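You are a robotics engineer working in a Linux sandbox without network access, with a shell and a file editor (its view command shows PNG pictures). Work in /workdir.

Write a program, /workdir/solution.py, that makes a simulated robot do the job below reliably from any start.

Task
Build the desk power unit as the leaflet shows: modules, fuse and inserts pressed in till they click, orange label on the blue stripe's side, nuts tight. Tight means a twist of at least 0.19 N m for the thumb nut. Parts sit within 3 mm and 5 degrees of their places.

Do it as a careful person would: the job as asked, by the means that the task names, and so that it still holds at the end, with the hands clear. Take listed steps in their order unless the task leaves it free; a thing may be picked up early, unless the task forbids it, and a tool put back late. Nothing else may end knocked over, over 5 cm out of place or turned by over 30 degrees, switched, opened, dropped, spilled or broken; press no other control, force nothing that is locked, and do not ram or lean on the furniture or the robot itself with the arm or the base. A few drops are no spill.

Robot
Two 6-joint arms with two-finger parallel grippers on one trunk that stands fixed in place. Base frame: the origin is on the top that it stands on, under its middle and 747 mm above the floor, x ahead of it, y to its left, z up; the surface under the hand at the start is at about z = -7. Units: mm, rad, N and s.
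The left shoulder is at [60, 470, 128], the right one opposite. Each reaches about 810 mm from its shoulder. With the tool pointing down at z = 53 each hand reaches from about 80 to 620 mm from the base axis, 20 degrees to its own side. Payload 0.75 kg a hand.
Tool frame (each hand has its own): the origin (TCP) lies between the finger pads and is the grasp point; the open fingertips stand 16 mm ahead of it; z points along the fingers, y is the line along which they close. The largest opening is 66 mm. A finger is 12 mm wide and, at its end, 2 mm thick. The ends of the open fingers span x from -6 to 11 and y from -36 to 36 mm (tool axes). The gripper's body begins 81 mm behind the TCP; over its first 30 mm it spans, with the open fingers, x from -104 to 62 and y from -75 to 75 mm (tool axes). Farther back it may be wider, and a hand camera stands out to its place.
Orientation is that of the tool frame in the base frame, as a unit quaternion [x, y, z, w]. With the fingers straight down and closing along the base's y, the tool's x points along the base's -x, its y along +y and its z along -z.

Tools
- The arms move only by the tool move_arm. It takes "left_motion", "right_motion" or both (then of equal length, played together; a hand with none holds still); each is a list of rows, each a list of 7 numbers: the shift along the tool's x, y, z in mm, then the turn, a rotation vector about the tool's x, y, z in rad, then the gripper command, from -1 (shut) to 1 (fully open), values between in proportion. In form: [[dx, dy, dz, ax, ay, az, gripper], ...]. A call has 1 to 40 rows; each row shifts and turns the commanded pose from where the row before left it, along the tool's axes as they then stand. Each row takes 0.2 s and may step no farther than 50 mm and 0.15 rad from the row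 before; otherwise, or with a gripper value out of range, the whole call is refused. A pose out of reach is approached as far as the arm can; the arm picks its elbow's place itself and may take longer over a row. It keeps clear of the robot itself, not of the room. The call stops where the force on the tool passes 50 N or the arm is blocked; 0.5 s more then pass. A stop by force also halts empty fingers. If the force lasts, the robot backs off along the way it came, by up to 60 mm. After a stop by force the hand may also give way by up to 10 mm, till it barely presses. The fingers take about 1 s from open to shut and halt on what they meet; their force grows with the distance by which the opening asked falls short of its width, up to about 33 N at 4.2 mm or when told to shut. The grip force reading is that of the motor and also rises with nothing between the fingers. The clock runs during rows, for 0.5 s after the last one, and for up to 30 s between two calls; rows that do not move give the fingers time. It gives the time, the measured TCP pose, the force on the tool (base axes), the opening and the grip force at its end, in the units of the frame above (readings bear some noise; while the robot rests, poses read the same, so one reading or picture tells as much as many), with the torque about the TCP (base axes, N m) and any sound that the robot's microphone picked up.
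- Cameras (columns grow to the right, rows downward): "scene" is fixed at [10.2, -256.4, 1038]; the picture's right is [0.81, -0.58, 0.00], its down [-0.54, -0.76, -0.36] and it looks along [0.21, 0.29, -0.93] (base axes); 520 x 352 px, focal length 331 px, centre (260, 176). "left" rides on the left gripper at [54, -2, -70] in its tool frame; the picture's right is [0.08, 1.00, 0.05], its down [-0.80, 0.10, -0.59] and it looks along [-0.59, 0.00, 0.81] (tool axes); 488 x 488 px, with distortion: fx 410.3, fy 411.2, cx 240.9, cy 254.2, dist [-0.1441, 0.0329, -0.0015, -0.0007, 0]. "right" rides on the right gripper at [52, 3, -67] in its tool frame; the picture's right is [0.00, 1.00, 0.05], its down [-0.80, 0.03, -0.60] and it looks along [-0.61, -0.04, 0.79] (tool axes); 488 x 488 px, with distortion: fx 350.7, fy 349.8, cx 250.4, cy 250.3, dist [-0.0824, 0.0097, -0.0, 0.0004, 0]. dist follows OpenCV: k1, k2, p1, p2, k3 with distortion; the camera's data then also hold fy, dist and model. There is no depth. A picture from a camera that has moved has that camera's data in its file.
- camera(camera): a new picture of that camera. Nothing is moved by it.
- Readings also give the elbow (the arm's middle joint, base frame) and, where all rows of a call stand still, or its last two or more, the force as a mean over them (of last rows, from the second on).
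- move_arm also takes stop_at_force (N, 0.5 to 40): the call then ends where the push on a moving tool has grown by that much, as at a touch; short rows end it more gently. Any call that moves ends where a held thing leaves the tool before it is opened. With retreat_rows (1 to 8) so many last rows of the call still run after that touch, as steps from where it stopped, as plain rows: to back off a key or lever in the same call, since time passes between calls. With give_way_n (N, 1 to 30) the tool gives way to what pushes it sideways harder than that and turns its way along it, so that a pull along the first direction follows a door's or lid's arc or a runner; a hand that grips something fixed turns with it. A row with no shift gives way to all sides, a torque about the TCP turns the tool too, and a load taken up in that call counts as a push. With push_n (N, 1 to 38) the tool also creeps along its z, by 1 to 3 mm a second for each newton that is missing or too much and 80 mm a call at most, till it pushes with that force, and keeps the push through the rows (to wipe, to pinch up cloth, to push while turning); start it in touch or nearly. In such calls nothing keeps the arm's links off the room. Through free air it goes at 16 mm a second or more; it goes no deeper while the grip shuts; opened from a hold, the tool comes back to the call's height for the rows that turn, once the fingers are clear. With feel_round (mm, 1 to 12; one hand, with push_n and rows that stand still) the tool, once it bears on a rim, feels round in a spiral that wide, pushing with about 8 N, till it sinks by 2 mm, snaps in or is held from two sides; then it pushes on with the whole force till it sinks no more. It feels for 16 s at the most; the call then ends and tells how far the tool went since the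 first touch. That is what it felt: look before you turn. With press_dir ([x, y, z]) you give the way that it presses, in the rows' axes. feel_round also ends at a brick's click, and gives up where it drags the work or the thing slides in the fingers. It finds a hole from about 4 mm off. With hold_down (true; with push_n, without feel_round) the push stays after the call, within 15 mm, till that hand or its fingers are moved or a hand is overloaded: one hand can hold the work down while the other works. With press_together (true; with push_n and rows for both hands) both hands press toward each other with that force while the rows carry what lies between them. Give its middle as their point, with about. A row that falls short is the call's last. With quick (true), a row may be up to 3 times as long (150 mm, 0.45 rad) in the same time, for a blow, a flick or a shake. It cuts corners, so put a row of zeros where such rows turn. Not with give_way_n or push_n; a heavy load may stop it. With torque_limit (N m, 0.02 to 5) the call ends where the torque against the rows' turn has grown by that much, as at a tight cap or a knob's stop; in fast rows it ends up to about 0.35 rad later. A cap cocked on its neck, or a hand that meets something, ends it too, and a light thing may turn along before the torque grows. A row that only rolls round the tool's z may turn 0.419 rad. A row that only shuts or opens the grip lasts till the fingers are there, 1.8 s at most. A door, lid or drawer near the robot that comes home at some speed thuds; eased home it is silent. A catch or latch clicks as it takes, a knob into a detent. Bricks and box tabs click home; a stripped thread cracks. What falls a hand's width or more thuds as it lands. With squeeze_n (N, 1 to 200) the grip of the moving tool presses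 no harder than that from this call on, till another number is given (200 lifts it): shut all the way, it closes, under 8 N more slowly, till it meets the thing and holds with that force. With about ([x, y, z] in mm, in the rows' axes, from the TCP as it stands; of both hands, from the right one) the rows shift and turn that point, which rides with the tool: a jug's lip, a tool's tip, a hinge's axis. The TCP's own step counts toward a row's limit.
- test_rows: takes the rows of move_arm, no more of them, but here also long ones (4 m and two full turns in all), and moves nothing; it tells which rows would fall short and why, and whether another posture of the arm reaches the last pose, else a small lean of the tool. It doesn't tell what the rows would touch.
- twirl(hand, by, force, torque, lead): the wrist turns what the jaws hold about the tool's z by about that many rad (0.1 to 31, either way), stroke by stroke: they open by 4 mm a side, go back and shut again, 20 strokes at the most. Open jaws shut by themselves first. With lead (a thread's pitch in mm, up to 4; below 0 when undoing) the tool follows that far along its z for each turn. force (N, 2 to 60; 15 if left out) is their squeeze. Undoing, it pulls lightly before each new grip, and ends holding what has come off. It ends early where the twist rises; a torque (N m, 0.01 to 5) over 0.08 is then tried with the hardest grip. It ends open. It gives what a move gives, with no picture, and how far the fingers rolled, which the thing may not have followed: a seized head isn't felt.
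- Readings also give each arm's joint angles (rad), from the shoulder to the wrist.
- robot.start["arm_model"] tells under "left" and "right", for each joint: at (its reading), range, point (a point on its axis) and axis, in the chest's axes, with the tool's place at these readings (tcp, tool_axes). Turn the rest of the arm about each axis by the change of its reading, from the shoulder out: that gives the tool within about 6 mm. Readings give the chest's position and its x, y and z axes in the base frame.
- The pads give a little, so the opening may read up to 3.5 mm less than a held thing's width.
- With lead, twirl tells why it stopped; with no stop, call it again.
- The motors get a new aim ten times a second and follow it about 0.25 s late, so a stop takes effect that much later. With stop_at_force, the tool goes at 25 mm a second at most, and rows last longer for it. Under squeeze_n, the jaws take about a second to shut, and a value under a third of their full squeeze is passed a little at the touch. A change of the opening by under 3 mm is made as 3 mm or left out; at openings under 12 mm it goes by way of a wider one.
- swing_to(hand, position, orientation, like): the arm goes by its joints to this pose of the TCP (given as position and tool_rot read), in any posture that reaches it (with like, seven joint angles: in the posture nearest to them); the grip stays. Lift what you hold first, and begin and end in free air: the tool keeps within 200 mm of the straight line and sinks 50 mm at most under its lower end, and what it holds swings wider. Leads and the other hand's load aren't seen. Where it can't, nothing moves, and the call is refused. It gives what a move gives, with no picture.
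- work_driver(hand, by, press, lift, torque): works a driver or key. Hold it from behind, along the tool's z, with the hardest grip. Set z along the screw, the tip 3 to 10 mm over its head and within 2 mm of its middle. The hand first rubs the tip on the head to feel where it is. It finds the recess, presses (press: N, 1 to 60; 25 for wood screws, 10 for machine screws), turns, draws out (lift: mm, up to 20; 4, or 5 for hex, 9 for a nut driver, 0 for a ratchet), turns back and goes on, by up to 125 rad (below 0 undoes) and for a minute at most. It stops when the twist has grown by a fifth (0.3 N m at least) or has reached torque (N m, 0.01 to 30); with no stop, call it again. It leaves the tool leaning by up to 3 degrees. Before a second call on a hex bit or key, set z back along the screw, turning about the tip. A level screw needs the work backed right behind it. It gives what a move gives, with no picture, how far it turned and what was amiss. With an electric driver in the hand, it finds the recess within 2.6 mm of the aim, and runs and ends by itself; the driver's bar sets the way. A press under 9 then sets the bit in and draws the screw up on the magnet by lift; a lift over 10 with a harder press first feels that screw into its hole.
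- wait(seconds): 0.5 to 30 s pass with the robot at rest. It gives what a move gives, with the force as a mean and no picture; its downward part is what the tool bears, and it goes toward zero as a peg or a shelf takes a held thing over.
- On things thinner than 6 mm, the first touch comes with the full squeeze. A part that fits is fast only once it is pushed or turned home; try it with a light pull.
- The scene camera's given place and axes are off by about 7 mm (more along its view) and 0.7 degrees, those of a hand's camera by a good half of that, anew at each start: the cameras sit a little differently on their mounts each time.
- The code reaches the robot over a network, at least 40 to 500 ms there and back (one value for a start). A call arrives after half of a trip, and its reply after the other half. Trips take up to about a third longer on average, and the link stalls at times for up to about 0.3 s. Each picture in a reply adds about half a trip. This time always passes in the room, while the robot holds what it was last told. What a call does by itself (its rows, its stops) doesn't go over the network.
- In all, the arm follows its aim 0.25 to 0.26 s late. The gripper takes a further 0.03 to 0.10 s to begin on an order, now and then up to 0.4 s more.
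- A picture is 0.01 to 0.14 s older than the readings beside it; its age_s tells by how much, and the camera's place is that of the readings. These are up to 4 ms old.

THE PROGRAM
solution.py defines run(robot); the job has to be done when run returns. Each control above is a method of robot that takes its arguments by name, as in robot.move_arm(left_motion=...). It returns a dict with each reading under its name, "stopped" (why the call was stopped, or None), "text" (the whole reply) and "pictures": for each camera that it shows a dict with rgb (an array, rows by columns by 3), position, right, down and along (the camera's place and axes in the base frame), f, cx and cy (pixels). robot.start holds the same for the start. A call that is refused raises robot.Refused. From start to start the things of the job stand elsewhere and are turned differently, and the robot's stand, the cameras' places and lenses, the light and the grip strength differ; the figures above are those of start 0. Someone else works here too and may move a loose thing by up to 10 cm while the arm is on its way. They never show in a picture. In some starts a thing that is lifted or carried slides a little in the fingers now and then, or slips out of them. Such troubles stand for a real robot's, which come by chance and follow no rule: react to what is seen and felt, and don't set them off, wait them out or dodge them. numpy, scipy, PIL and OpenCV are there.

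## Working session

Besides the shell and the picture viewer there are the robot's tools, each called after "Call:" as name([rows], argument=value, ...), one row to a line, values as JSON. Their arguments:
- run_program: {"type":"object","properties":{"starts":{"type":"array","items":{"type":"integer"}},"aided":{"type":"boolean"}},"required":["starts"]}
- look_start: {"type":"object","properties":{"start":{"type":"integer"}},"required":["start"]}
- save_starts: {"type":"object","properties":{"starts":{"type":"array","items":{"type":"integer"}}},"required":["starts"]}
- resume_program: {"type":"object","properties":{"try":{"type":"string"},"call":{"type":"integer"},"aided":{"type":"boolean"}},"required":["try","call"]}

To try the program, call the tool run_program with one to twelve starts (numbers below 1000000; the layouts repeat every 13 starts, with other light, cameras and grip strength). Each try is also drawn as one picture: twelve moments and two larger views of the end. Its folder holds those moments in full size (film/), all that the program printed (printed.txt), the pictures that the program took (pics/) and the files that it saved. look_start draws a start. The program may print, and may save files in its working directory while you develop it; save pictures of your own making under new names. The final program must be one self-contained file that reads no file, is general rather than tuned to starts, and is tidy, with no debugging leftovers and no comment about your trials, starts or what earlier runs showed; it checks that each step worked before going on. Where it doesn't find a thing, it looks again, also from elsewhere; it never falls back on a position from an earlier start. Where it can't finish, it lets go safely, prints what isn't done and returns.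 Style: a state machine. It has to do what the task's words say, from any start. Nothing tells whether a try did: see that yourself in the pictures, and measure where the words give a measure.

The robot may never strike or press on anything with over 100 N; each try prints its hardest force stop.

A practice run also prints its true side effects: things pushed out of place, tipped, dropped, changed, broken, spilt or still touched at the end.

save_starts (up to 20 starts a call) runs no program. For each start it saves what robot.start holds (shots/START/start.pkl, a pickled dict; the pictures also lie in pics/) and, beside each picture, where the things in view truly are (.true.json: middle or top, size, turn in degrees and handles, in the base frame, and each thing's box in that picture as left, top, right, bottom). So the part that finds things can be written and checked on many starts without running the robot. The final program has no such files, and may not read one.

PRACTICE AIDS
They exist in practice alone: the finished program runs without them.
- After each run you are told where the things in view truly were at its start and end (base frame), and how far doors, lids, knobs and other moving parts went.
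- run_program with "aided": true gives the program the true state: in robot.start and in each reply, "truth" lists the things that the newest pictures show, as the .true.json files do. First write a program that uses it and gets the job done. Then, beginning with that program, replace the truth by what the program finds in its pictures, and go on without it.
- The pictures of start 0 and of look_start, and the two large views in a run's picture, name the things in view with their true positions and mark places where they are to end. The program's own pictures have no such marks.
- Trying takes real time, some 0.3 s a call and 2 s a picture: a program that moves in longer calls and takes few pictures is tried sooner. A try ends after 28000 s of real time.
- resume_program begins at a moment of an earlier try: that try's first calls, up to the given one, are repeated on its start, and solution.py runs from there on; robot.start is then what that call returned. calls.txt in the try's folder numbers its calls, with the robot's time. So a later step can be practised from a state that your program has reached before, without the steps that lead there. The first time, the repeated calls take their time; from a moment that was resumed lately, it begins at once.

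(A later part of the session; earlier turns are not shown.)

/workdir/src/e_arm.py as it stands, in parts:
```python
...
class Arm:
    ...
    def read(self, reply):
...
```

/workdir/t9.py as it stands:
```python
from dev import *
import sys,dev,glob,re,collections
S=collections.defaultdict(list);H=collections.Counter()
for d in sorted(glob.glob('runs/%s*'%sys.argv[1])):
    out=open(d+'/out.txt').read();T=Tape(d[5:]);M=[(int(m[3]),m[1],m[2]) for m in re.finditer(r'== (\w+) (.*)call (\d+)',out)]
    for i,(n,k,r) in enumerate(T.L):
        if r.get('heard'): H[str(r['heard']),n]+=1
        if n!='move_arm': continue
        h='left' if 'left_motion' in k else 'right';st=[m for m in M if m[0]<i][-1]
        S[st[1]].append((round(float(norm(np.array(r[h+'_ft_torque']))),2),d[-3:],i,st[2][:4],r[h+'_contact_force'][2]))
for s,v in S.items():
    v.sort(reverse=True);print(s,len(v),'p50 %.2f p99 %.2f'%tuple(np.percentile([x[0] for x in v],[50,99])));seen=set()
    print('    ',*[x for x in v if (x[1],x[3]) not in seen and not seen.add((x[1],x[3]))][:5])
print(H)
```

Call:
run_program(starts=[5000,5001,5002,5003,5004,5005,5006,5007,5008,5009,5010,5011])

```text
start 5000: the program ran to its end; ended at 1758 s after 896 calls; force stops 0; side effects: none; picture: runs/031_start5000/film.png
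truly, at the start (base frame, mm): socket trough middle [319.0, 35.0, 21.0], turned 90.0 degrees; cover frame middle [165.0, 48.0, -4.0], turned 88.0 degrees; switch module middle [167.0, 276.0, 12.0], turned 100.0 degrees; fuse module middle [395.0, 349.0, 11.0], turned 141.0 degrees; socket module middle [179.0, -182.0, 11.0], turned -166.0 degrees; socket module middle [452.0, 279.0, 11.0], turned 72.0 degrees; data module middle [433.0, 174.0, 11.0], turned -33.0 degrees; charger module middle [254.0, -220.0, 11.0], turned -7.0 degrees; fuse carrier middle [384.0, -152.0, -2.0], turned -124.0 degrees; network insert middle [407.0, -99.0, -2.0], turned -87.0 degrees; network insert middle [455.0, -293.0, -2.0], turned 17.0 degrees; thumb nut middle [302.0, 319.0, -3.0], turned 59.0 degrees; thumb nut middle [130.0, -319.0, -3.0], turned -131.0 degrees; leaflet middle [582.0, -33.0, 131.0], turned -93.0 degrees; parts holder middle [378.0, -350.0, -2.0], turned -88.0 degrees
truly, at the end (base frame, mm): socket trough middle [322.0, 36.0, 21.0], turned 91.0 degrees; cover frame middle [323.0, 39.0, 34.0], turned 91.0 degrees; switch module middle [323.0, -69.0, 22.0], turned 90.0 degrees; fuse module middle [323.0, -25.0, 20.0], turned -90.0 degrees; socket module middle [322.0, 18.0, 20.0], turned 91.0 degrees; socket module middle [322.0, 62.0, 20.0], turned -89.0 degrees; data module middle [321.0, 106.0, 20.0], turned 91.0 degrees; charger module middle [321.0, 149.0, 20.0], turned -89.0 degrees; fuse carrier middle [323.0, -25.0, 37.0], turned 166.0 degrees; network insert middle [319.0, 95.0, 38.0], turned 90.0 degrees; network insert middle [318.0, 116.0, 38.0], turned 91.0 degrees; thumb nut middle [321.0, 188.0, 46.0], turned -135.0 degrees; thumb nut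 middle [324.0, -108.0, 46.0], turned 26.0 degrees; parts holder middle [378.0, -350.0, -2.0], turned -88.0 degrees; two-way radio middle [672.0, 411.0, 20.0], turned 93.0 degrees

start 5001: the program ran to its end; ended at 1642 s after 832 calls; force stops 0; side effects: none; picture: runs/031_start5001/film.png
truly, at the start (base frame, mm): socket trough middle [368.0, -6.0, 29.0], turned -94.0 degrees; cover frame middle [192.0, 7.0, 1.0], turned 87.0 degrees; switch module middle [275.0, 287.0, 20.0], turned 89.0 degrees; fuse module middle [425.0, 298.0, 18.0], turned 84.0 degrees; socket module middle [435.0, 378.0, 18.0], turned -157.0 degrees; socket module middle [445.0, -189.0, 18.0], turned 162.0 degrees; data module middle [494.0, -283.0, 18.0], turned 177.0 degrees; charger module middle [316.0, 413.0, 18.0], turned 114.0 degrees; fuse carrier middle [462.0, -26.0, 4.0], turned -133.0 degrees; network insert middle [158.0, -336.0, 4.0], turned -35.0 degrees; network insert middle [429.0, -261.0, 4.0], turned 151.0 degrees; thumb nut middle [521.0, 292.0, 2.0], turned -61.0 degrees; thumb nut middle [270.0, -339.0, 2.0], turned 93.0 degrees; parts holder middle [407.0, -350.0, 3.0], turned -72.0 degrees; leaflet middle [618.0, -14.0, 138.0], turned -92.0 degrees
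truly, at the end (base frame, mm): socket trough middle [362.0, -13.0, 29.0], turned -97.0 degrees; cover frame middle [361.0, -18.0, 44.0], turned -97.0 degrees; switch module middle [376.0, 103.0, 30.0], turned -97.0 degrees; fuse module middle [370.0, 55.0, 28.0], turned -97.0 degrees; socket module middle [359.0, -42.0, 28.0], turned -97.0 degrees; socket module middle [364.0, 6.0, 28.0], turned -97.0 degrees; data module middle [353.0, -91.0, 28.0], turned -97.0 degrees; charger module middle [347.0, -139.0, 28.0], turned 83.0 degrees; fuse carrier middle [370.0, 55.0, 48.0], turned -177.0 degrees; network insert middle [355.0, -102.0, 48.0], turned -97.0 degrees; network insert middle [357.0, -80.0, 48.0], turned -97.0 degrees; thumb nut middle [381.0, 147.0, 57.0], turned -153.0 degrees; thumb nut middle [342.0, -182.0, 57.0], turned 38.0 degrees; parts holder middle [407.0, -350.0, 3.0], turned -72.0 degrees

start 5002: the program ran to its end; ended at 1438 s after 761 calls; force stops 0; side effects: none; picture: runs/031_start5002/film.png
truly, at the start (base frame, mm): socket trough middle [350.0, 30.0, 23.0], turned -93.0 degrees; cover frame middle [247.0, 4.0, -4.0], turned -97.0 degrees; switch module middle [496.0, 365.0, 13.0], turned -151.0 degrees; fuse module middle [461.0, 25.0, 12.0], turned 61.0 degrees; socket module middle [152.0, -254.0, 12.0], turned -34.0 degrees; socket module middle [461.0, 285.0, 12.0], turned -170.0 degrees; data module middle [292.0, -262.0, 12.0], turned 144.0 degrees; charger module middle [217.0, 304.0, 12.0], turned 82.0 degrees; fuse carrier middle [370.0, -199.0, -1.0], turned -73.0 degrees; network insert middle [321.0, -212.0, -1.0], turned -9.0 degrees; network insert middle [87.0, -67.0, -1.0],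 turned 62.0 degrees; thumb nut middle [429.0, 367.0, -3.0], turned -120.0 degrees; thumb nut middle [533.0, -250.0, -3.0], turned -12.0 degrees; leaflet middle [629.0, 13.0, 116.0], turned -95.0 degrees; parts holder middle [394.0, -342.0, -2.0], turned -94.0 degrees
truly, at the end (base frame, mm): socket trough middle [338.0, 27.0, 23.0], turned -93.0 degrees; cover frame middle [338.0, 23.0, 36.0], turned 86.0 degrees; switch module middle [344.0, 137.0, 23.0], turned -93.0 degrees; fuse module middle [342.0, 92.0, 22.0], turned -93.0 degrees; socket module middle [336.0, 0.0, 22.0], turned 87.0 degrees; socket module middle [339.0, 46.0, 22.0], turned 87.0 degrees; data module middle [333.0, -46.0, 22.0], turned -93.0 degrees; charger module middle [331.0, -91.0, 22.0], turned -93.0 degrees; fuse carrier middle [342.0, 92.0, 40.0], turned -165.0 degrees; network insert middle [337.0, -35.0, 40.0], turned -94.0 degrees; network insert middle [336.0, -56.0, 40.0], turned -93.0 degrees; thumb nut middle [347.0, 178.0, 49.0], turned 160.0 degrees; thumb nut middle [328.0, -132.0, 49.0], turned -101.0 degrees; parts holder middle [394.0, -342.0, -2.0], turned -94.0 degrees; two-way radio middle [643.0, 442.0, 78.0], turned -62.0 degrees

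start 5003: the program ran to its end; ended at 1697 s after 877 calls; force stops 0; side effects: none; picture: runs/031_start5003/film.png
truly, at the start (base frame, mm): socket trough middle [367.0, -63.0, 32.0], turned -96.0 degrees; cover frame middle [183.0, -51.0, 4.0], turned -88.0 degrees; switch module middle [219.0, -389.0, 22.0], turned 9.0 degrees; fuse module middle [252.0, 192.0, 20.0], turned -175.0 degrees; socket module middle [354.0, 300.0, 20.0], turned 121.0 degrees; socket module middle [283.0, 15.0, 20.0], turned 35.0 degrees; data module middle [554.0, 227.0, 20.0], turned 118.0 degrees; charger module middle [202.0, -527.0, 20.0], turned 85.0 degrees; fuse carrier middle [270.0, -313.0, 6.0], turned -60.0 degrees; network insert middle [429.0, -356.0, 6.0], turned -17.0 degrees; network insert middle [421.0, -169.0, 6.0], turned 55.0 degrees; thumb nut middle [460.0, 5.0, 5.0], turned 77.0 degrees; thumb nut middle [448.0, -275.0, 5.0], turned 52.0 degrees; parts holder middle [337.0, -421.0, 6.0], turned -74.0 degrees; leaflet middle [615.0, -91.0, 140.0], turned -93.0 degrees
truly, at the end (base frame, mm): socket trough middle [359.0, -62.0, 32.0], turned -97.0 degrees; cover frame middle [358.0, -66.0, 46.0], turned -98.0 degrees; switch module middle [374.0, 55.0, 33.0], turned -98.0 degrees; fuse module middle [368.0, 7.0, 31.0], turned -98.0 degrees; socket module middle [355.0, -91.0, 31.0], turned -98.0 degrees; socket module middle [361.0, -42.0, 31.0], turned -97.0 degrees; data module middle [348.0, -139.0, 31.0], turned -97.0 degrees; charger module middle [342.0, -188.0, 31.0], turned 83.0 degrees; fuse carrier middle [368.0, 7.0, 50.0], turned -169.0 degrees; network insert middle [350.0, -151.0, 51.0], turned -97.0 degrees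; network insert middle [353.0, -128.0, 51.0], turned -97.0 degrees; thumb nut middle [380.0, 98.0, 60.0], turned -101.0 degrees; thumb nut middle [336.0, -231.0, 60.0], turned -17.0 degrees; parts holder middle [337.0, -421.0, 6.0], turned -74.0 degrees; two-way radio middle [646.0, 404.0, 87.0], turned -23.0 degrees; number zero tile middle [350.0, 797.0, 36.0], turned -93.0 degrees
Setback: the thumb nut has shifted in the fingers.

start 5004: the program ran to its end; ended at 1877 s after 889 calls; force stops 0; side effects: none; picture: runs/031_start5004/film.png
truly, at the start (base frame, mm): socket trough middle [331.0, 52.0, 24.0], turned -90.0 degrees; cover frame middle [240.0, 53.0, -3.0], turned -88.0 degrees; switch module middle [302.0, -254.0, 15.0], turned 162.0 degrees; fuse module middle [487.0, 444.0, 13.0], turned -162.0 degrees; socket module middle [134.0, -93.0, 13.0], turned -133.0 degrees; socket module middle [470.0, 353.0, 13.0], turned 80.0 degrees; data module middle [290.0, 359.0, 13.0], turned -62.0 degrees; charger module middle [354.0, 488.0, 13.0], turned -119.0 degrees; fuse carrier middle [472.0, -330.0, -1.0], turned -98.0 degrees; network insert middle [414.0, 19.0, -1.0], turned -30.0 degrees; network insert middle [466.0, -382.0, -1.0], turned 105.0 degrees; thumb nut middle [141.0, 119.0, -2.0], turned -35.0 degrees; thumb nut middle [324.0, -391.0, -2.0], turned 119.0 degrees; leaflet middle [563.0, -41.0, 128.0], turned -85.0 degrees; parts holder middle [398.0, -295.0, -1.0], turned -106.0 degrees
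truly, at the end (base frame, mm): socket trough middle [322.0, 49.0, 24.0], turned -89.0 degrees; cover frame middle [322.0, 44.0, 38.0], turned -89.0 degrees; switch module middle [320.0, 164.0, 25.0], turned -89.0 degrees; fuse module middle [321.0, 116.0, 23.0], turned 91.0 degrees; socket module middle [322.0, 68.0, 23.0], turned -89.0 degrees; socket module middle [322.0, 21.0, 23.0], turned 91.0 degrees; data module middle [323.0, -27.0, 23.0], turned -89.0 degrees; charger module middle [324.0, -74.0, 23.0], turned 91.0 degrees; fuse carrier middle [321.0, 116.0, 42.0], turned 172.0 degrees; network insert middle [326.0, -15.0, 43.0], turned -89.0 degrees; network insert middle [326.0, -38.0, 43.0], turned -88.0 degrees; thumb nut middle [319.0, 206.0, 52.0], turned 102.0 degrees; thumb nut middle [325.0, -117.0, 52.0], turned -58.0 degrees; parts holder middle [398.0, -295.0, -1.0], turned -106.0 degrees; two-way radio middle [625.0, 522.0, 8.0], turned -28.0 degrees
Setback: the socket module slipped out of the fingers.

start 5005: the program ran to its end; ended at 1470 s after 799 calls; force stops 0; side effects: none; picture: runs/031_start5005/film.png
truly, at the start (base frame, mm): socket trough middle [366.0, -21.0, 25.0], turned -91.0 degrees; cover frame middle [276.0, -41.0, -1.0], turned -90.0 degrees; switch module middle [433.0, 171.0, 16.0], turned -51.0 degrees; fuse module middle [340.0, 400.0, 15.0], turned 49.0 degrees; socket module middle [239.0, 330.0, 15.0], turned 171.0 degrees; socket module middle [141.0, -7.0, 15.0], turned 27.0 degrees; data module middle [155.0, 222.0, 15.0], turned -85.0 degrees; charger module middle [95.0, -87.0, 15.0], turned -168.0 degrees; fuse carrier middle [444.0, -106.0, 2.0], turned 11.0 degrees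; network insert middle [250.0, -279.0, 2.0], turned 4.0 degrees; network insert middle [455.0, -341.0, 2.0], turned -122.0 degrees; thumb nut middle [532.0, 267.0, 0.0], turned -74.0 degrees; thumb nut middle [73.0, -252.0, 0.0], turned -60.0 degrees; parts holder middle [412.0, -261.0, 1.0], turned -124.0 degrees; leaflet middle [616.0, 27.0, 121.0], turned -90.0 degrees
truly, at the end (base frame, mm): socket trough middle [343.0, -24.0, 25.0], turned -88.0 degrees; cover frame middle [343.0, -29.0, 39.0], turned 92.0 degrees; switch module middle [338.0, 84.0, 26.0], turned -88.0 degrees; fuse module middle [340.0, 39.0, 24.0], turned 92.0 degrees; socket module middle [344.0, -51.0, 24.0], turned -88.0 degrees; socket module middle [342.0, -6.0, 24.0], turned -88.0 degrees; data module middle [346.0, -96.0, 24.0], turned -88.0 degrees; charger module middle [347.0, -142.0, 24.0], turned 92.0 degrees; fuse carrier middle [340.0, 39.0, 42.0], turned 173.0 degrees; network insert middle [348.0, -86.0, 43.0], turned -88.0 degrees; network insert middle [349.0, -107.0, 43.0], turned -87.0 degrees; thumb nut middle [336.0, 124.0, 51.0], turned 127.0 degrees; thumb nut middle [349.0, -182.0, 51.0], turned 114.0 degrees; parts holder middle [412.0, -261.0, 1.0], turned -124.0 degrees; two-way radio middle [599.0, 486.0, 79.0], turned -41.0 degrees
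Setback: the right hand did not get where it was sent.

start 5006: the program ran to its end; ended at 1774 s after 877 calls; force stops 0; side effects: none; picture: runs/031_start5006/film.png
truly, at the start (base frame, mm): socket trough middle [427.0, 7.0, 28.0], turned -99.0 degrees; cover frame middle [216.0, 0.0, 1.0], turned -119.0 degrees; switch module middle [465.0, -270.0, 19.0], turned 165.0 degrees; fuse module middle [441.0, 230.0, 17.0], turned -78.0 degrees; socket module middle [267.0, -435.0, 17.0], turned -131.0 degrees; socket module middle [300.0, 440.0, 17.0], turned -33.0 degrees; data module middle [343.0, 343.0, 17.0], turned 153.0 degrees; charger module middle [323.0, 272.0, 17.0], turned -155.0 degrees; fuse carrier middle [76.0, 247.0, 4.0], turned 6.0 degrees; network insert middle [177.0, -227.0, 4.0], turned -117.0 degrees; network insert middle [187.0, -351.0, 4.0], turned -103.0 degrees; thumb nut middle [148.0, -331.0, 2.0], turned -19.0 degrees; thumb nut middle [585.0, -292.0, 2.0], turned -132.0 degrees; parts holder middle [387.0, -292.0, 3.0], turned -88.0 degrees; leaflet middle [596.0, -23.0, 118.0], turned -97.0 degrees
truly, at the end (base frame, mm): socket trough middle [427.0, 10.0, 28.0], turned -100.0 degrees; cover frame middle [426.0, 5.0, 42.0], turned -100.0 degrees; switch module middle [447.0, 123.0, 29.0], turned -100.0 degrees; fuse module middle [439.0, 76.0, 28.0], turned 80.0 degrees; socket module middle [422.0, -19.0, 28.0], turned 80.0 degrees; socket module middle [430.0, 29.0, 28.0], turned 80.0 degrees; data module middle [414.0, -66.0, 28.0], turned -100.0 degrees; charger module middle [406.0, -113.0, 28.0], turned -100.0 degrees; fuse carrier middle [439.0, 76.0, 46.0], turned 166.0 degrees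; network insert middle [419.0, -55.0, 47.0], turned -100.0 degrees; network insert middle [415.0, -77.0, 47.0], turned -100.0 degrees; thumb nut middle [398.0, -155.0, 56.0], turned -49.0 degrees; thumb nut middle [454.0, 165.0, 56.0], turned 18.0 degrees; parts holder middle [387.0, -292.0, 3.0], turned -88.0 degrees

start 5007: the program ran to its end; ended at 1617 s after 823 calls; force stops 0; side effects: none; picture: runs/031_start5007/film.png
truly, at the start (base frame, mm): socket trough middle [371.0, -12.0, 32.0], turned -98.0 degrees; cover frame middle [266.0, -129.0, 4.0], turned -96.0 degrees; switch module middle [351.0, 347.0, 22.0], turned 29.0 degrees; fuse module middle [342.0, -515.0, 20.0], turned 67.0 degrees; socket module middle [310.0, 258.0, 20.0], turned -93.0 degrees; socket module middle [464.0, 58.0, 20.0], turned 133.0 degrees; data module middle [121.0, 108.0, 20.0], turned 161.0 degrees; charger module middle [579.0, -255.0, 20.0], turned -129.0 degrees; fuse carrier middle [474.0, -67.0, 7.0], turned -62.0 degrees; network insert middle [185.0, 22.0, 7.0], turned 0.0 degrees; network insert middle [165.0, -210.0, 7.0], turned -138.0 degrees; thumb nut middle [245.0, 387.0, 5.0], turned 100.0 degrees; thumb nut middle [505.0, -197.0, 5.0], turned 169.0 degrees; parts holder middle [366.0, -372.0, 6.0], turned -146.0 degrees; leaflet middle [632.0, 33.0, 125.0], turned -96.0 degrees
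truly, at the end (base frame, mm): socket trough middle [367.0, -11.0, 32.0], turned -98.0 degrees; cover frame middle [366.0, -15.0, 46.0], turned -98.0 degrees; switch module middle [382.0, 105.0, 33.0], turned -98.0 degrees; fuse module middle [376.0, 57.0, 31.0], turned -98.0 degrees; socket module middle [363.0, -40.0, 31.0], turned 82.0 degrees; socket module middle [369.0, 8.0, 31.0], turned 82.0 degrees; data module middle [356.0, -88.0, 31.0], turned -98.0 degrees; charger module middle [349.0, -136.0, 31.0], turned 82.0 degrees; fuse carrier middle [376.0, 57.0, 50.0], turned -163.0 degrees; network insert middle [361.0, -77.0, 51.0], turned -98.0 degrees; network insert middle [358.0, -99.0, 51.0], turned -98.0 degrees; thumb nut middle [388.0, 148.0, 60.0], turned -96.0 degrees; thumb nut middle [344.0, -179.0, 60.0], turned -177.0 degrees; parts holder middle [366.0, -372.0, 6.0], turned -146.0 degrees

start 5008: the program ran to its end; ended at 1676 s after 818 calls; force stops 0; side effects: none; picture: runs/031_start5008/film.png
truly, at the start (base frame, mm): socket trough middle [361.0, -25.0, 27.0], turned -105.0 degrees; cover frame middle [156.0, 6.0, 0.0], turned -107.0 degrees; switch module middle [354.0, 237.0, 17.0], turned 137.0 degrees; fuse module middle [516.0, 251.0, 16.0], turned -67.0 degrees; socket module middle [172.0, -244.0, 16.0], turned 78.0 degrees; socket module middle [253.0, -332.0, 16.0], turned -50.0 degrees; data module middle [424.0, 302.0, 16.0], turned 67.0 degrees; charger module middle [419.0, 399.0, 16.0], turned 28.0 degrees; fuse carrier middle [423.0, -194.0, 3.0], turned 148.0 degrees; network insert middle [203.0, 219.0, 2.0], turned -45.0 degrees; network insert middle [371.0, -252.0, 2.0], turned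 122.0 degrees; thumb nut middle [442.0, 0.0, 1.0], turned 119.0 degrees; thumb nut middle [199.0, -412.0, 1.0], turned -56.0 degrees; leaflet middle [589.0, -17.0, 126.0], turned -95.0 degrees; parts holder middle [342.0, -378.0, 16.0], turned -110.0 degrees
truly, at the end (base frame, mm): socket trough middle [360.0, -24.0, 27.0], turned -108.0 degrees; cover frame middle [358.0, -27.0, 40.0], turned -108.0 degrees; switch module middle [394.0, 83.0, 28.0], turned -108.0 degrees; fuse module middle [380.0, 38.0, 26.0], turned -108.0 degrees; socket module middle [366.0, -6.0, 26.0], turned -108.0 degrees; socket module middle [352.0, -50.0, 26.0], turned -108.0 degrees; data module middle [337.0, -94.0, 26.0], turned -108.0 degrees; charger module middle [323.0, -138.0, 26.0], turned 72.0 degrees; fuse carrier middle [380.0, 38.0, 44.0], turned 175.0 degrees; network insert middle [337.0, -105.0, 45.0], turned -108.0 degrees; network insert middle [344.0, -85.0, 45.0], turned -108.0 degrees; thumb nut middle [407.0, 122.0, 53.0], turned -67.0 degrees; thumb nut middle [311.0, -178.0, 53.0], turned -106.0 degrees; parts holder middle [342.0, -378.0, 16.0], turned -110.0 degrees; two-way radio middle [641.0, 436.0, 22.0], turned 52.0 degrees

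start 5009: the program ran to its end; ended at 1575 s after 833 calls; force stops 0; side effects: none; picture: runs/031_start5009/film.png
truly, at the start (base frame, mm): socket trough middle [340.0, 14.0, 21.0], turned -92.0 degrees; cover frame middle [190.0, 61.0, -4.0], turned 88.0 degrees; switch module middle [236.0, -183.0, 13.0], turned -170.0 degrees; fuse module middle [413.0, 254.0, 11.0], turned 34.0 degrees; socket module middle [434.0, 337.0, 11.0], turned -147.0 degrees; socket module middle [184.0, -339.0, 11.0], turned -63.0 degrees; data module middle [104.0, 298.0, 11.0], turned -140.0 degrees; fuse carrier middle [482.0, -267.0, -1.0], turned -74.0 degrees; network insert middle [288.0, -403.0, -1.0], turned 131.0 degrees; network insert middle [298.0, -318.0, -1.0], turned -7.0 degrees; thumb nut middle [342.0, 486.0, -3.0], turned -161.0 degrees; thumb nut middle [353.0, -477.0, -3.0], turned -20.0 degrees; leaflet middle [542.0, 20.0, 116.0], turned -100.0 degrees; parts holder middle [386.0, -369.0, -2.0], turned -56.0 degrees
truly, at the end (base frame, mm): socket trough middle [327.0, 8.0, 21.0], turned -94.0 degrees; cover frame middle [327.0, 3.0, 34.0], turned -94.0 degrees; switch module middle [334.0, 111.0, 22.0], turned -94.0 degrees; fuse module middle [331.0, 68.0, 20.0], turned 86.0 degrees; socket module middle [328.0, 25.0, 20.0], turned 86.0 degrees; socket module middle [325.0, -18.0, 20.0], turned -93.0 degrees; data module middle [322.0, -61.0, 20.0], turned -94.0 degrees; charger module middle [319.0, -105.0, 20.0], turned 86.0 degrees; fuse carrier middle [331.0, 68.0, 37.0], turned 168.0 degrees; network insert middle [324.0, -72.0, 38.0], turned -94.0 degrees; network insert middle [326.0, -51.0, 38.0], turned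 -94.0 degrees; thumb nut middle [336.0, 150.0, 46.0], turned -18.0 degrees; thumb nut middle [317.0, -143.0, 46.0], turned -72.0 degrees; parts holder middle [386.0, -369.0, -2.0], turned -56.0 degrees; two-way radio middle [603.0, 549.0, 84.0], turned -105.0 degrees
Setback: the right hand did not get where it was sent.

start 5010: the program ran to its end; ended at 1743 s after 847 calls; force stops 0; side effects: none; picture: runs/031_start5010/film.png
truly, at the start (base frame, mm): socket trough middle [368.0, -6.0, 27.0], turned 91.0 degrees; cover frame middle [266.0, 139.0, 1.0], turned -89.0 degrees; switch module middle [506.0, 265.0, 18.0], turned 29.0 degrees; fuse module middle [66.0, -231.0, 16.0], turned -170.0 degrees; socket module middle [572.0, 319.0, 16.0], turned -79.0 degrees; socket module middle [250.0, -184.0, 16.0], turned 29.0 degrees; data module middle [161.0, 298.0, 16.0], turned -130.0 degrees; charger module middle [295.0, 513.0, 16.0], turned 131.0 degrees; fuse carrier middle [327.0, -261.0, 3.0], turned -18.0 degrees; network insert middle [477.0, -352.0, 3.0], turned 23.0 degrees; network insert middle [442.0, 157.0, 3.0], turned 133.0 degrees; thumb nut middle [450.0, -12.0, 2.0], turned -77.0 degrees; thumb nut middle [189.0, -223.0, 2.0], turned -162.0 degrees; leaflet middle [582.0, -16.0, 135.0], turned -91.0 degrees; parts holder middle [393.0, -342.0, 17.0], turned -83.0 degrees
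truly, at the end (base frame, mm): socket trough middle [362.0, -3.0, 27.0], turned 91.0 degrees; cover frame middle [362.0, 2.0, 40.0], turned -89.0 degrees; switch module middle [363.0, -113.0, 28.0], turned 91.0 degrees; fuse module middle [363.0, -67.0, 26.0], turned 91.0 degrees; socket module middle [361.0, 25.0, 26.0], turned -89.0 degrees; socket module middle [362.0, -21.0, 26.0], turned -89.0 degrees; data module middle [361.0, 70.0, 26.0], turned 91.0 degrees; charger module middle [360.0, 116.0, 26.0], turned -89.0 degrees; fuse carrier middle [363.0, -67.0, 44.0], turned -174.0 degrees; network insert middle [357.0, 81.0, 45.0], turned 91.0 degrees; network insert middle [358.0, 60.0, 45.0], turned 91.0 degrees; thumb nut middle [364.0, -154.0, 53.0], turned 105.0 degrees; thumb nut middle [359.0, 157.0, 53.0], turned 85.0 degrees; parts holder middle [393.0, -342.0, 17.0], turned -83.0 degrees; two-way radio middle [628.0, 525.0, 13.0], turned -22.0 degrees

start 5011: the program ran to its end; ended at 1628 s after 790 calls; force stops 0; side effects: none; picture: runs/031_start5011/film.png
truly, at the start (base frame, mm): socket trough middle [369.0, 24.0, 23.0], turned -82.0 degrees; cover frame middle [193.0, -66.0, -2.0], turned 134.0 degrees; switch module middle [209.0, -287.0, 14.0], turned -102.0 degrees; fuse module middle [432.0, 171.0, 12.0], turned 12.0 degrees; socket module middle [199.0, 159.0, 12.0], turned -7.0 degrees; socket module middle [214.0, -390.0, 12.0], turned 59.0 degrees; data module middle [337.0, 324.0, 12.0], turned 118.0 degrees; charger module middle [263.0, 358.0, 12.0], turned -9.0 degrees; fuse carrier middle [521.0, -286.0, 0.0], turned 175.0 degrees; network insert middle [644.0, -211.0, 0.0], turned 5.0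 degrees; network insert middle [335.0, -384.0, 0.0], turned -166.0 degrees; thumb nut middle [401.0, 449.0, -1.0], turned 67.0 degrees; thumb nut middle [317.0, -233.0, -1.0], turned 29.0 degrees; parts holder middle [443.0, -267.0, 0.0], turned -93.0 degrees; leaflet middle [601.0, 63.0, 134.0], turned -85.0 degrees
truly, at the end (base frame, mm): socket trough middle [366.0, 24.0, 23.0], turned -81.0 degrees; cover frame middle [367.0, 20.0, 36.0], turned -81.0 degrees; switch module middle [350.0, 128.0, 24.0], turned -81.0 degrees; fuse module middle [357.0, 84.0, 22.0], turned 99.0 degrees; socket module middle [364.0, 41.0, 22.0], turned -81.0 degrees; socket module middle [370.0, -2.0, 22.0], turned -81.0 degrees; data module middle [377.0, -45.0, 22.0], turned -81.0 degrees; charger module middle [384.0, -89.0, 22.0], turned 99.0 degrees; fuse carrier middle [357.0, 84.0, 39.0], turned -162.0 degrees; network insert middle [379.0, -35.0, 40.0], turned -81.0 degrees; network insert middle [382.0, -55.0, 40.0], turned -81.0 degrees; thumb nut middle [343.0, 166.0, 48.0], turned -76.0 degrees; thumb nut middle [391.0, -127.0, 48.0], turned -12.0 degrees; parts holder middle [443.0, -267.0, 0.0], turned -93.0 degrees; two-way radio middle [632.0, 497.0, 23.0], turned 83.0 degrees
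```

```bash
cd /workdir; ls runs/031_start5004 runs/031_start5004/film; cat runs/031_start50*/printed.txt; head -5 runs/031_start5004/calls.txt; tail -32 runs/031_start5004/calls.txt | cut -c1-220; cmp solution.py runs/031_start5004/solution.py && echo same
```

```text
runs/031_start5004:
calls.txt
film
film.png
pics
printed.txt
solution.py

runs/031_start5004/film:
00_0s.png
01_57s.png
02_135s.png
03_192s.png
04_307s.png
05_451s.png
06_693s.png
07_903s.png
08_1111s.png
09_1300s.png
10_1606s.png
11_1877s.png
Setback: the thumb nut has shifted in the fingers.
Setback: the socket module slipped out of the fingers.
Setback: the right hand did not get where it was sent.
Setback: the right hand did not get where it was sent.
1 3.4 s move_arm
2 7.4 s move_arm
3 7.9 s camera
4 11.2 s move_arm
5 11.6 s camera
858 1820.6 s move_arm
859 1821.9 s move_arm
860 1823.0 s move_arm
861 1824.1 s move_arm
862 1824.6 s camera
863 1828.5 s move_arm
864 1830.4 s move_arm
865 1832.5 s move_arm
866 1834.2 s move_arm
867 1835.9 s move_arm
868 1837.3 s move_arm
869 1838.6 s move_arm
870 1839.9 s move_arm
871 1841.3 s move_arm
872 1842.6 s move_arm
873 1843.9 s move_arm
874 1845.2 s move_arm
875 1846.4 s move_arm
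876 1847.9 s move_arm
877 1849.1 s move_arm
878 1850.4 s move_arm
879 1851.7 s move_arm
880 1854.0 s move_arm
881 1857.2 s move_arm
882 1858.5 s move_arm
883 1862.5 s move_arm
884 1866.9 s move_arm
885 1867.4 s camera
886 1869.8 s move_arm
887 1871.1 s move_arm
888 1875.2 s move_arm
889 1876.7 s move_arm
same
```

View /workdir/runs/031_start5004/film.png

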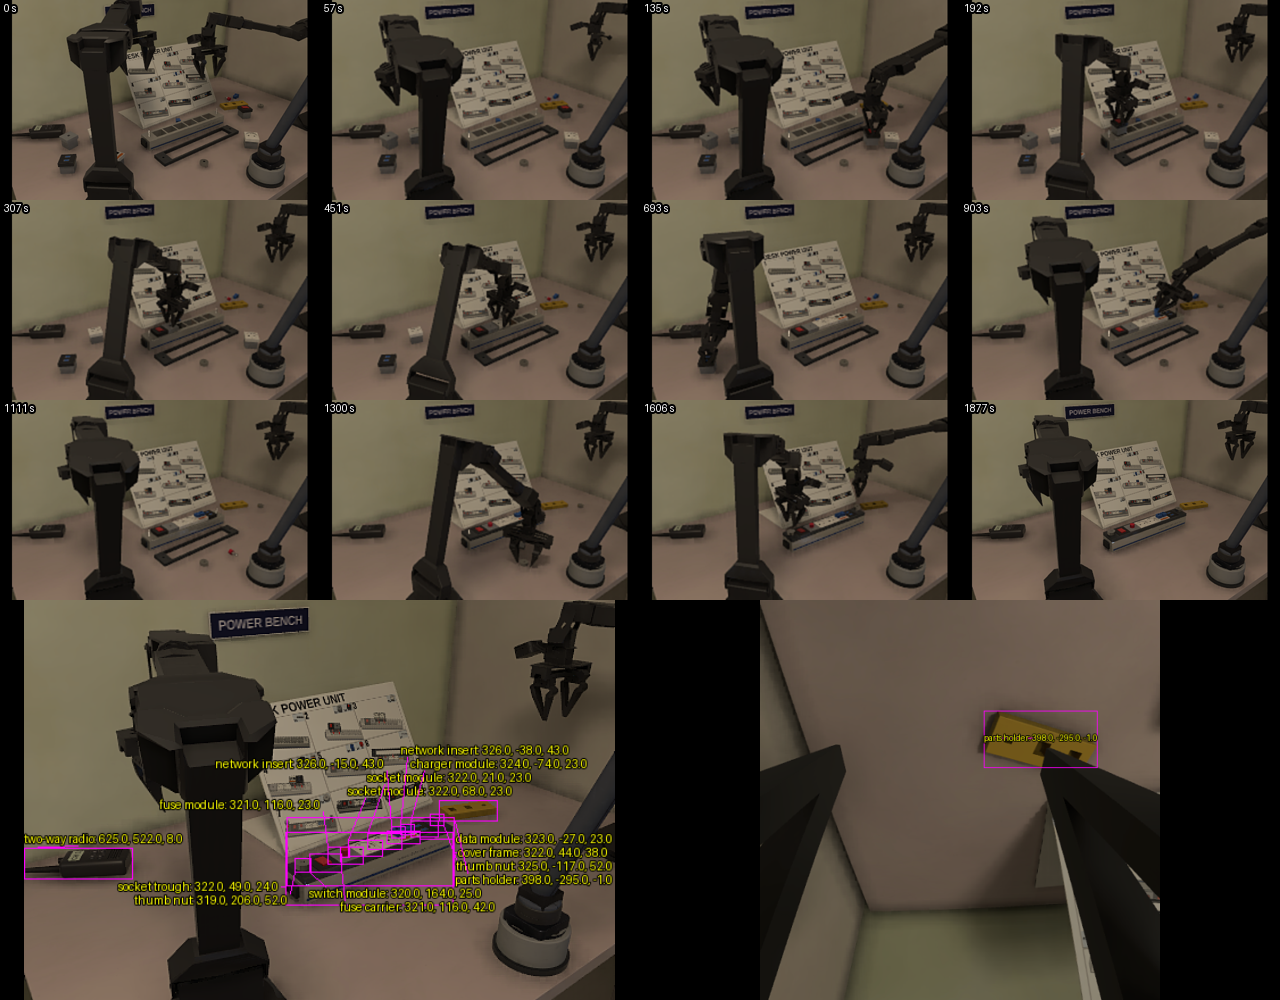

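```bash
cd /workdir && cat > t15.py <<'E'
import glob,re,sys
for d in sorted(sum((glob.glob('runs/%s*'%a) for a in sys.argv[1:]),[])):
    out=open(d+'/out.txt').read()
    for blk in re.split(r'== choose ',out)[1:]:
        if not blk.startswith('thumb'): continue
        s='';n=0
        for g in re.split(r'gripped ',blk)[1:]:
            t=re.findall(r'twist ([-\d.]+) ([-\d.]+)',g)
            if t: s+=' [%d] idle %s: '%(n,t[0][1])+' '.join(a[a.index('.')-(a[0]=='-')*2:] for a,_ in t);n=0
            else: n+=1
        print(d[5:],s,'h',re.findall(r'check h([-\d.]+)',blk)[-1])
E
python t15.py 029 030
python - <<'E'
import glob
for d in sorted(glob.glob('/workdir/runs/031_*')):
    L=[l.split() for l in open(d+'/calls.txt')];t=[float(l[1]) for l in L];out=[];run=0
    for i in range(1,len(L)):
        if L[i][3]=='move_arm' and t[i]-t[i-1]<1.75: run+=1
        else:
            if run>=5 and i>len(L)-330: out.append((i,run))
            run=0
    print(d[-4:],len(L),[o for o in out if o[1]>7])
E
```

```text
029_start105  [7] idle 0.01: .04 .11 .11 .05 .16 .21 .25 .27 .29 .35 .40 h 1.4
029_start105  [7] idle 0.01: .10 .13 .31 .39 .20 .33 .33 .43 h 0.1
029_start108  [7] idle 0.07: .26 .26 .34 .34 .37 .40 .48 h 1.0
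029_start108  [7] idle 0.00: .18 .21 .20 .28 .24 .28 .26 .32 .34 .32 .34 .37 .39 h 0.4
029_start109  [7] idle 0.04: .22 .30 .35 .35 .43 h 0.9
029_start109  [7] idle 0.03: .29 .35 .43 h 0.1
029_start110  [7] idle 0.00: .24 .33 .44 h 0.9
029_start110  [7] idle 0.05: .14 .15 .21 .20 .21 .21 .25 .24 .25 .27 .28 .28 .34 .32 [1] idle 0.01: .26 .34 .33 .35 .34 .34 .34 .39 h 0.3
029_start111  [7] idle 0.01: .24 .28 .38 .42 h 0.6
029_start111  [7] idle 0.05: .25 .27 .25 .25 .28 .30 .34 .35 .31 .36 .38 .36 .45 h 0.6
029_start112  [6] idle 0.00: .11 .16 .23 .24 .30 .31 .35 .39 h 1.6
029_start112  [6] idle 0.00: .28 .35 .37 .36 .42 h 0.2
029_start113  [8] idle 0.02: .26 .39 .48 h 0.3
029_start113  [7] idle 0.00: .16 .09 .14 .20 .27 .36 .37 .39 h 1.0
029_start114  [7] idle 0.00: .05 .15 .37 .39 h 0.1
029_start114  [7] idle 0.00: .18 .20 .24 .24 .22 .26 .27 .29 .28 .30 .33 .34 .36 .35 [1] idle 0.00: .28 .42 h 0.4
029_start115  [8] idle 0.00: .32 .42 h 0.9
029_start115  [8] idle 0.05: .32 .42 .43 h -0.5
029_start116  [8] idle 0.03: .40 .40 .46 h 0.5
029_start116  [8] idle 0.04: .24 .33 .42 .41 .42 .38 .45 h -0.0
030_start118  [7] idle 0.00: .19 .24 .28 .38 .39 h 0.5
030_start118  [7] idle 0.04: .29 .33 .35 .34 .36 .39 .39 .43 h -1.0
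030_start119  [8] idle 0.01: .04 .08 .10 .16 .17 .27 .24 .20 .09 .23 .25 .34 .36 .43 h 1.1
030_start119  [8] idle 0.01: .35 .37 .44 h 0.8
030_start120  [6] idle 0.00: .30 .31 .38 .39 h -0.1
030_start120  [6] idle 0.01: .28 .29 .28 .21 .31 .31 .33 .38 .35 .39 h 0.4
030_start121  [7] idle 0.00: .28 .23 .33 .39 h -0.1
030_start121  [7] idle 0.03: .30 .31 .34 .36 .35 .36 .38 .39 .37 .41 h -0.1
030_start122  [7] idle 0.07: .28 .34 .42 .45 h 1.7
030_start122  [7] idle 0.00: .26 .31 .32 .34 .31 .42 h 0.4
030_start123  [7] idle 0.02: .28 .34 .40 h 0.7
030_start123  [7] idle 0.02: .12 .08 .03 -0.01 .03 .09 .24 .21 .28 .26 .23 .24 .33 .27 [1] idle 0.03: .24 .33 .35 .39 .38 .33 .31 .27 .19 .18 .17 .14 .09 .05 h -0.5
030_start124  [7] idle 0.00: .08 .12 .18 .17 .17 .15 .24 .26 .25 .26 .21 .32 .26 .34 [1] idle 0.00: .32 .30 .32 .31 .31 .33 .36 .35 .39 h 0.8
030_start124  [7] idle 0.05: .26 .25 .26 .34 .26 .39 .39 .35 .41 .43 .44 h 1.6
030_start125  [6] idle 0.01: .06 .12 .16 .19 .23 .28 .34 .41 h 1.7
030_start125  [6] idle 0.04: .34 .35 .39 .39 .44 h 0.7
030_start128  [8] idle 0.00: .30 .37 .44 h 0.7
030_start128  [8] idle 0.05: .25 .27 .37 .37 .41 .42 .36 .37 .32 .33 .25 .28 .23 .20 [1] idle 0.05: .24 .29 .29 .16 .12 .11 -0.00 .15 .26 .28 .42 .54 h 0.7
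030_start136  [7] idle 0.02: .24 .26 .35 .34 .31 .37 .39 .44 h 0.1
030_start136  [7] idle 0.04: .26 .27 .25 .27 .34 .37 .32 .37 .37 .43 h 0.3
5000 896 [(724, 16), (745, 9), (865, 16)]
5001 832 []
5002 761 [(751, 13)]
5003 877 []
5004 889 [(714, 8), (852, 16), (879, 14)]
5005 799 []
5006 877 [(867, 14)]
5007 823 [(683, 9)]
5008 818 []
5009 833 [(823, 11)]
5010 847 []
5011 790 [(648, 10), (780, 9)]
```

```bash
cd /workdir && python - <<'E'
import glob,cv2,numpy as np
ims=[]
for d in sorted(glob.glob('runs/031_*')):
    im=cv2.imread(sorted(glob.glob(d+'/film/*.png'))[-1]);im=np.clip(im*(240/np.percentile(im,99.5)),0,255).astype(np.uint8)
    im=cv2.resize(im,(520,352));cv2.putText(im,d[-4:],(5,20),0,.7,(0,255,255),2);ims.append(im)
cv2.imwrite('v/ends031.png',np.vstack([np.hstack(ims[i:i+3]) for i in range(0,12,3)]))
E
```

```text
(no output)
```

View /workdir/v/ends031.png

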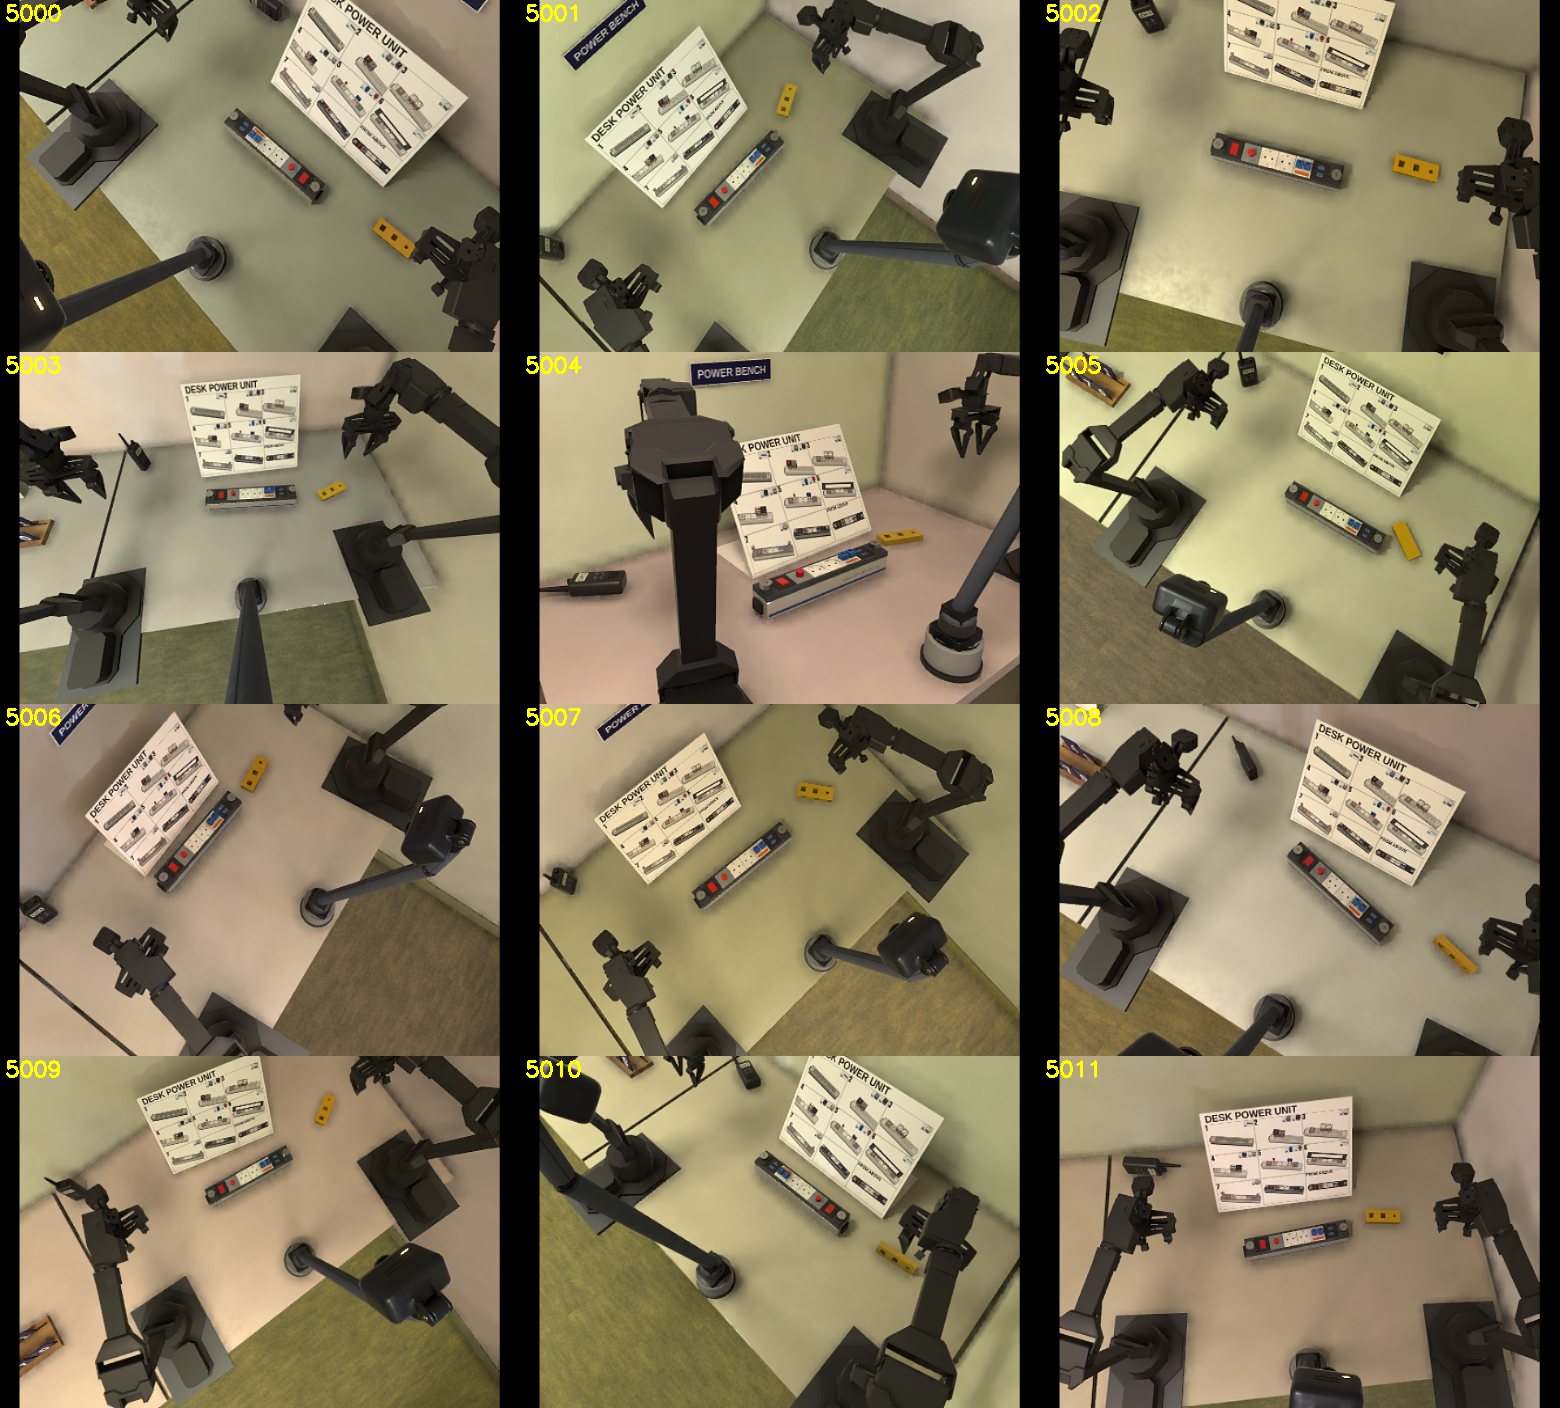

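```bash
cd /workdir && python t9.py 030 | tail -1; grep -h "twist\|gripped" runs/030_start123/out.txt | tail -16; echo; grep -h "twist" runs/030_start128/out.txt | tail -26 | tr '\n' ';'; echo; cmp solution.py old/final_v7.py && echo "solution.py is the tested final build"; grep -n "^import\|^from" solution.py; grep -nic "start 0\|trial\|earlier run\|debug\|TODO" solution.py; python - <<'E'
import ast,re
s=open('/workdir/solution.py').read();t=ast.parse(s)
names=[n.name for n in ast.walk(t) if isinstance(n,(ast.FunctionDef,ast.ClassDef))]+[x.id for n in t.body if isinstance(n,ast.Assign) for g in n.targets for x in ast.walk(g) if isinstance(x,ast.Name)]
print('unused:',[n for n in set(names) if len(re.findall(r'\b%s\b'%n,s))<2])
E
```

```text
Counter({('snap', 'move_arm'): 90})
  gripped 23.7 h-0.2 [-0.2 -0.8 -0.2  1.8 -0.3  0. ] 
  gripped 22.7 h-1.1 [ 0.  -0.7 -1.   1.3  0.4  0.1] 
  twist 0.24 0.03 22.7
  twist 0.33 0.03 22.7
  twist 0.35 0.03 22.9
  twist 0.39 0.03 23.0
  twist 0.38 0.03 23.2
  twist 0.33 0.03 23.4
  twist 0.31 0.03 23.5
  twist 0.27 0.03 23.7
  twist 0.19 0.03 23.7
  twist 0.18 0.03 23.7
  twist 0.17 0.03 23.7
  twist 0.14 0.03 23.5
  twist 0.09 0.03 23.4
  twist 0.05 0.03 23.0

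  twist 0.25 0.05 26.2;  twist 0.27 0.05 26.2;  twist 0.37 0.05 26.2;  twist 0.37 0.05 26.2;  twist 0.41 0.05 26.2;  twist 0.42 0.05 26.2;  twist 0.36 0.05 26.2;  twist 0.37 0.05 26.5;  twist 0.32 0.05 26.5;  twist 0.33 0.05 26.5;  twist 0.25 0.05 26.5;  twist 0.28 0.05 26.5;  twist 0.23 0.05 26.5;  twist 0.20 0.05 26.2;  twist 0.24 0.05 26.5;  twist 0.29 0.05 26.5;  twist 0.29 0.05 26.5;  twist 0.16 0.05 26.5;  twist 0.12 0.05 26.2;  twist 0.11 0.05 26.2;  twist -0.00 0.05 25.8;  twist 0.15 0.05 25.8;  twist 0.26 0.05 25.5;  twist 0.28 0.05 25.5;  twist 0.42 0.05 25.5;  twist 0.54 0.05 25.8;
solution.py is the tested final build
7:import collections
8:import functools
9:import itertools
11:import cv2
12:import numpy as np
13:from scipy.spatial import cKDTree
14:from scipy.spatial.transform import Rotation
0
unused: []
```

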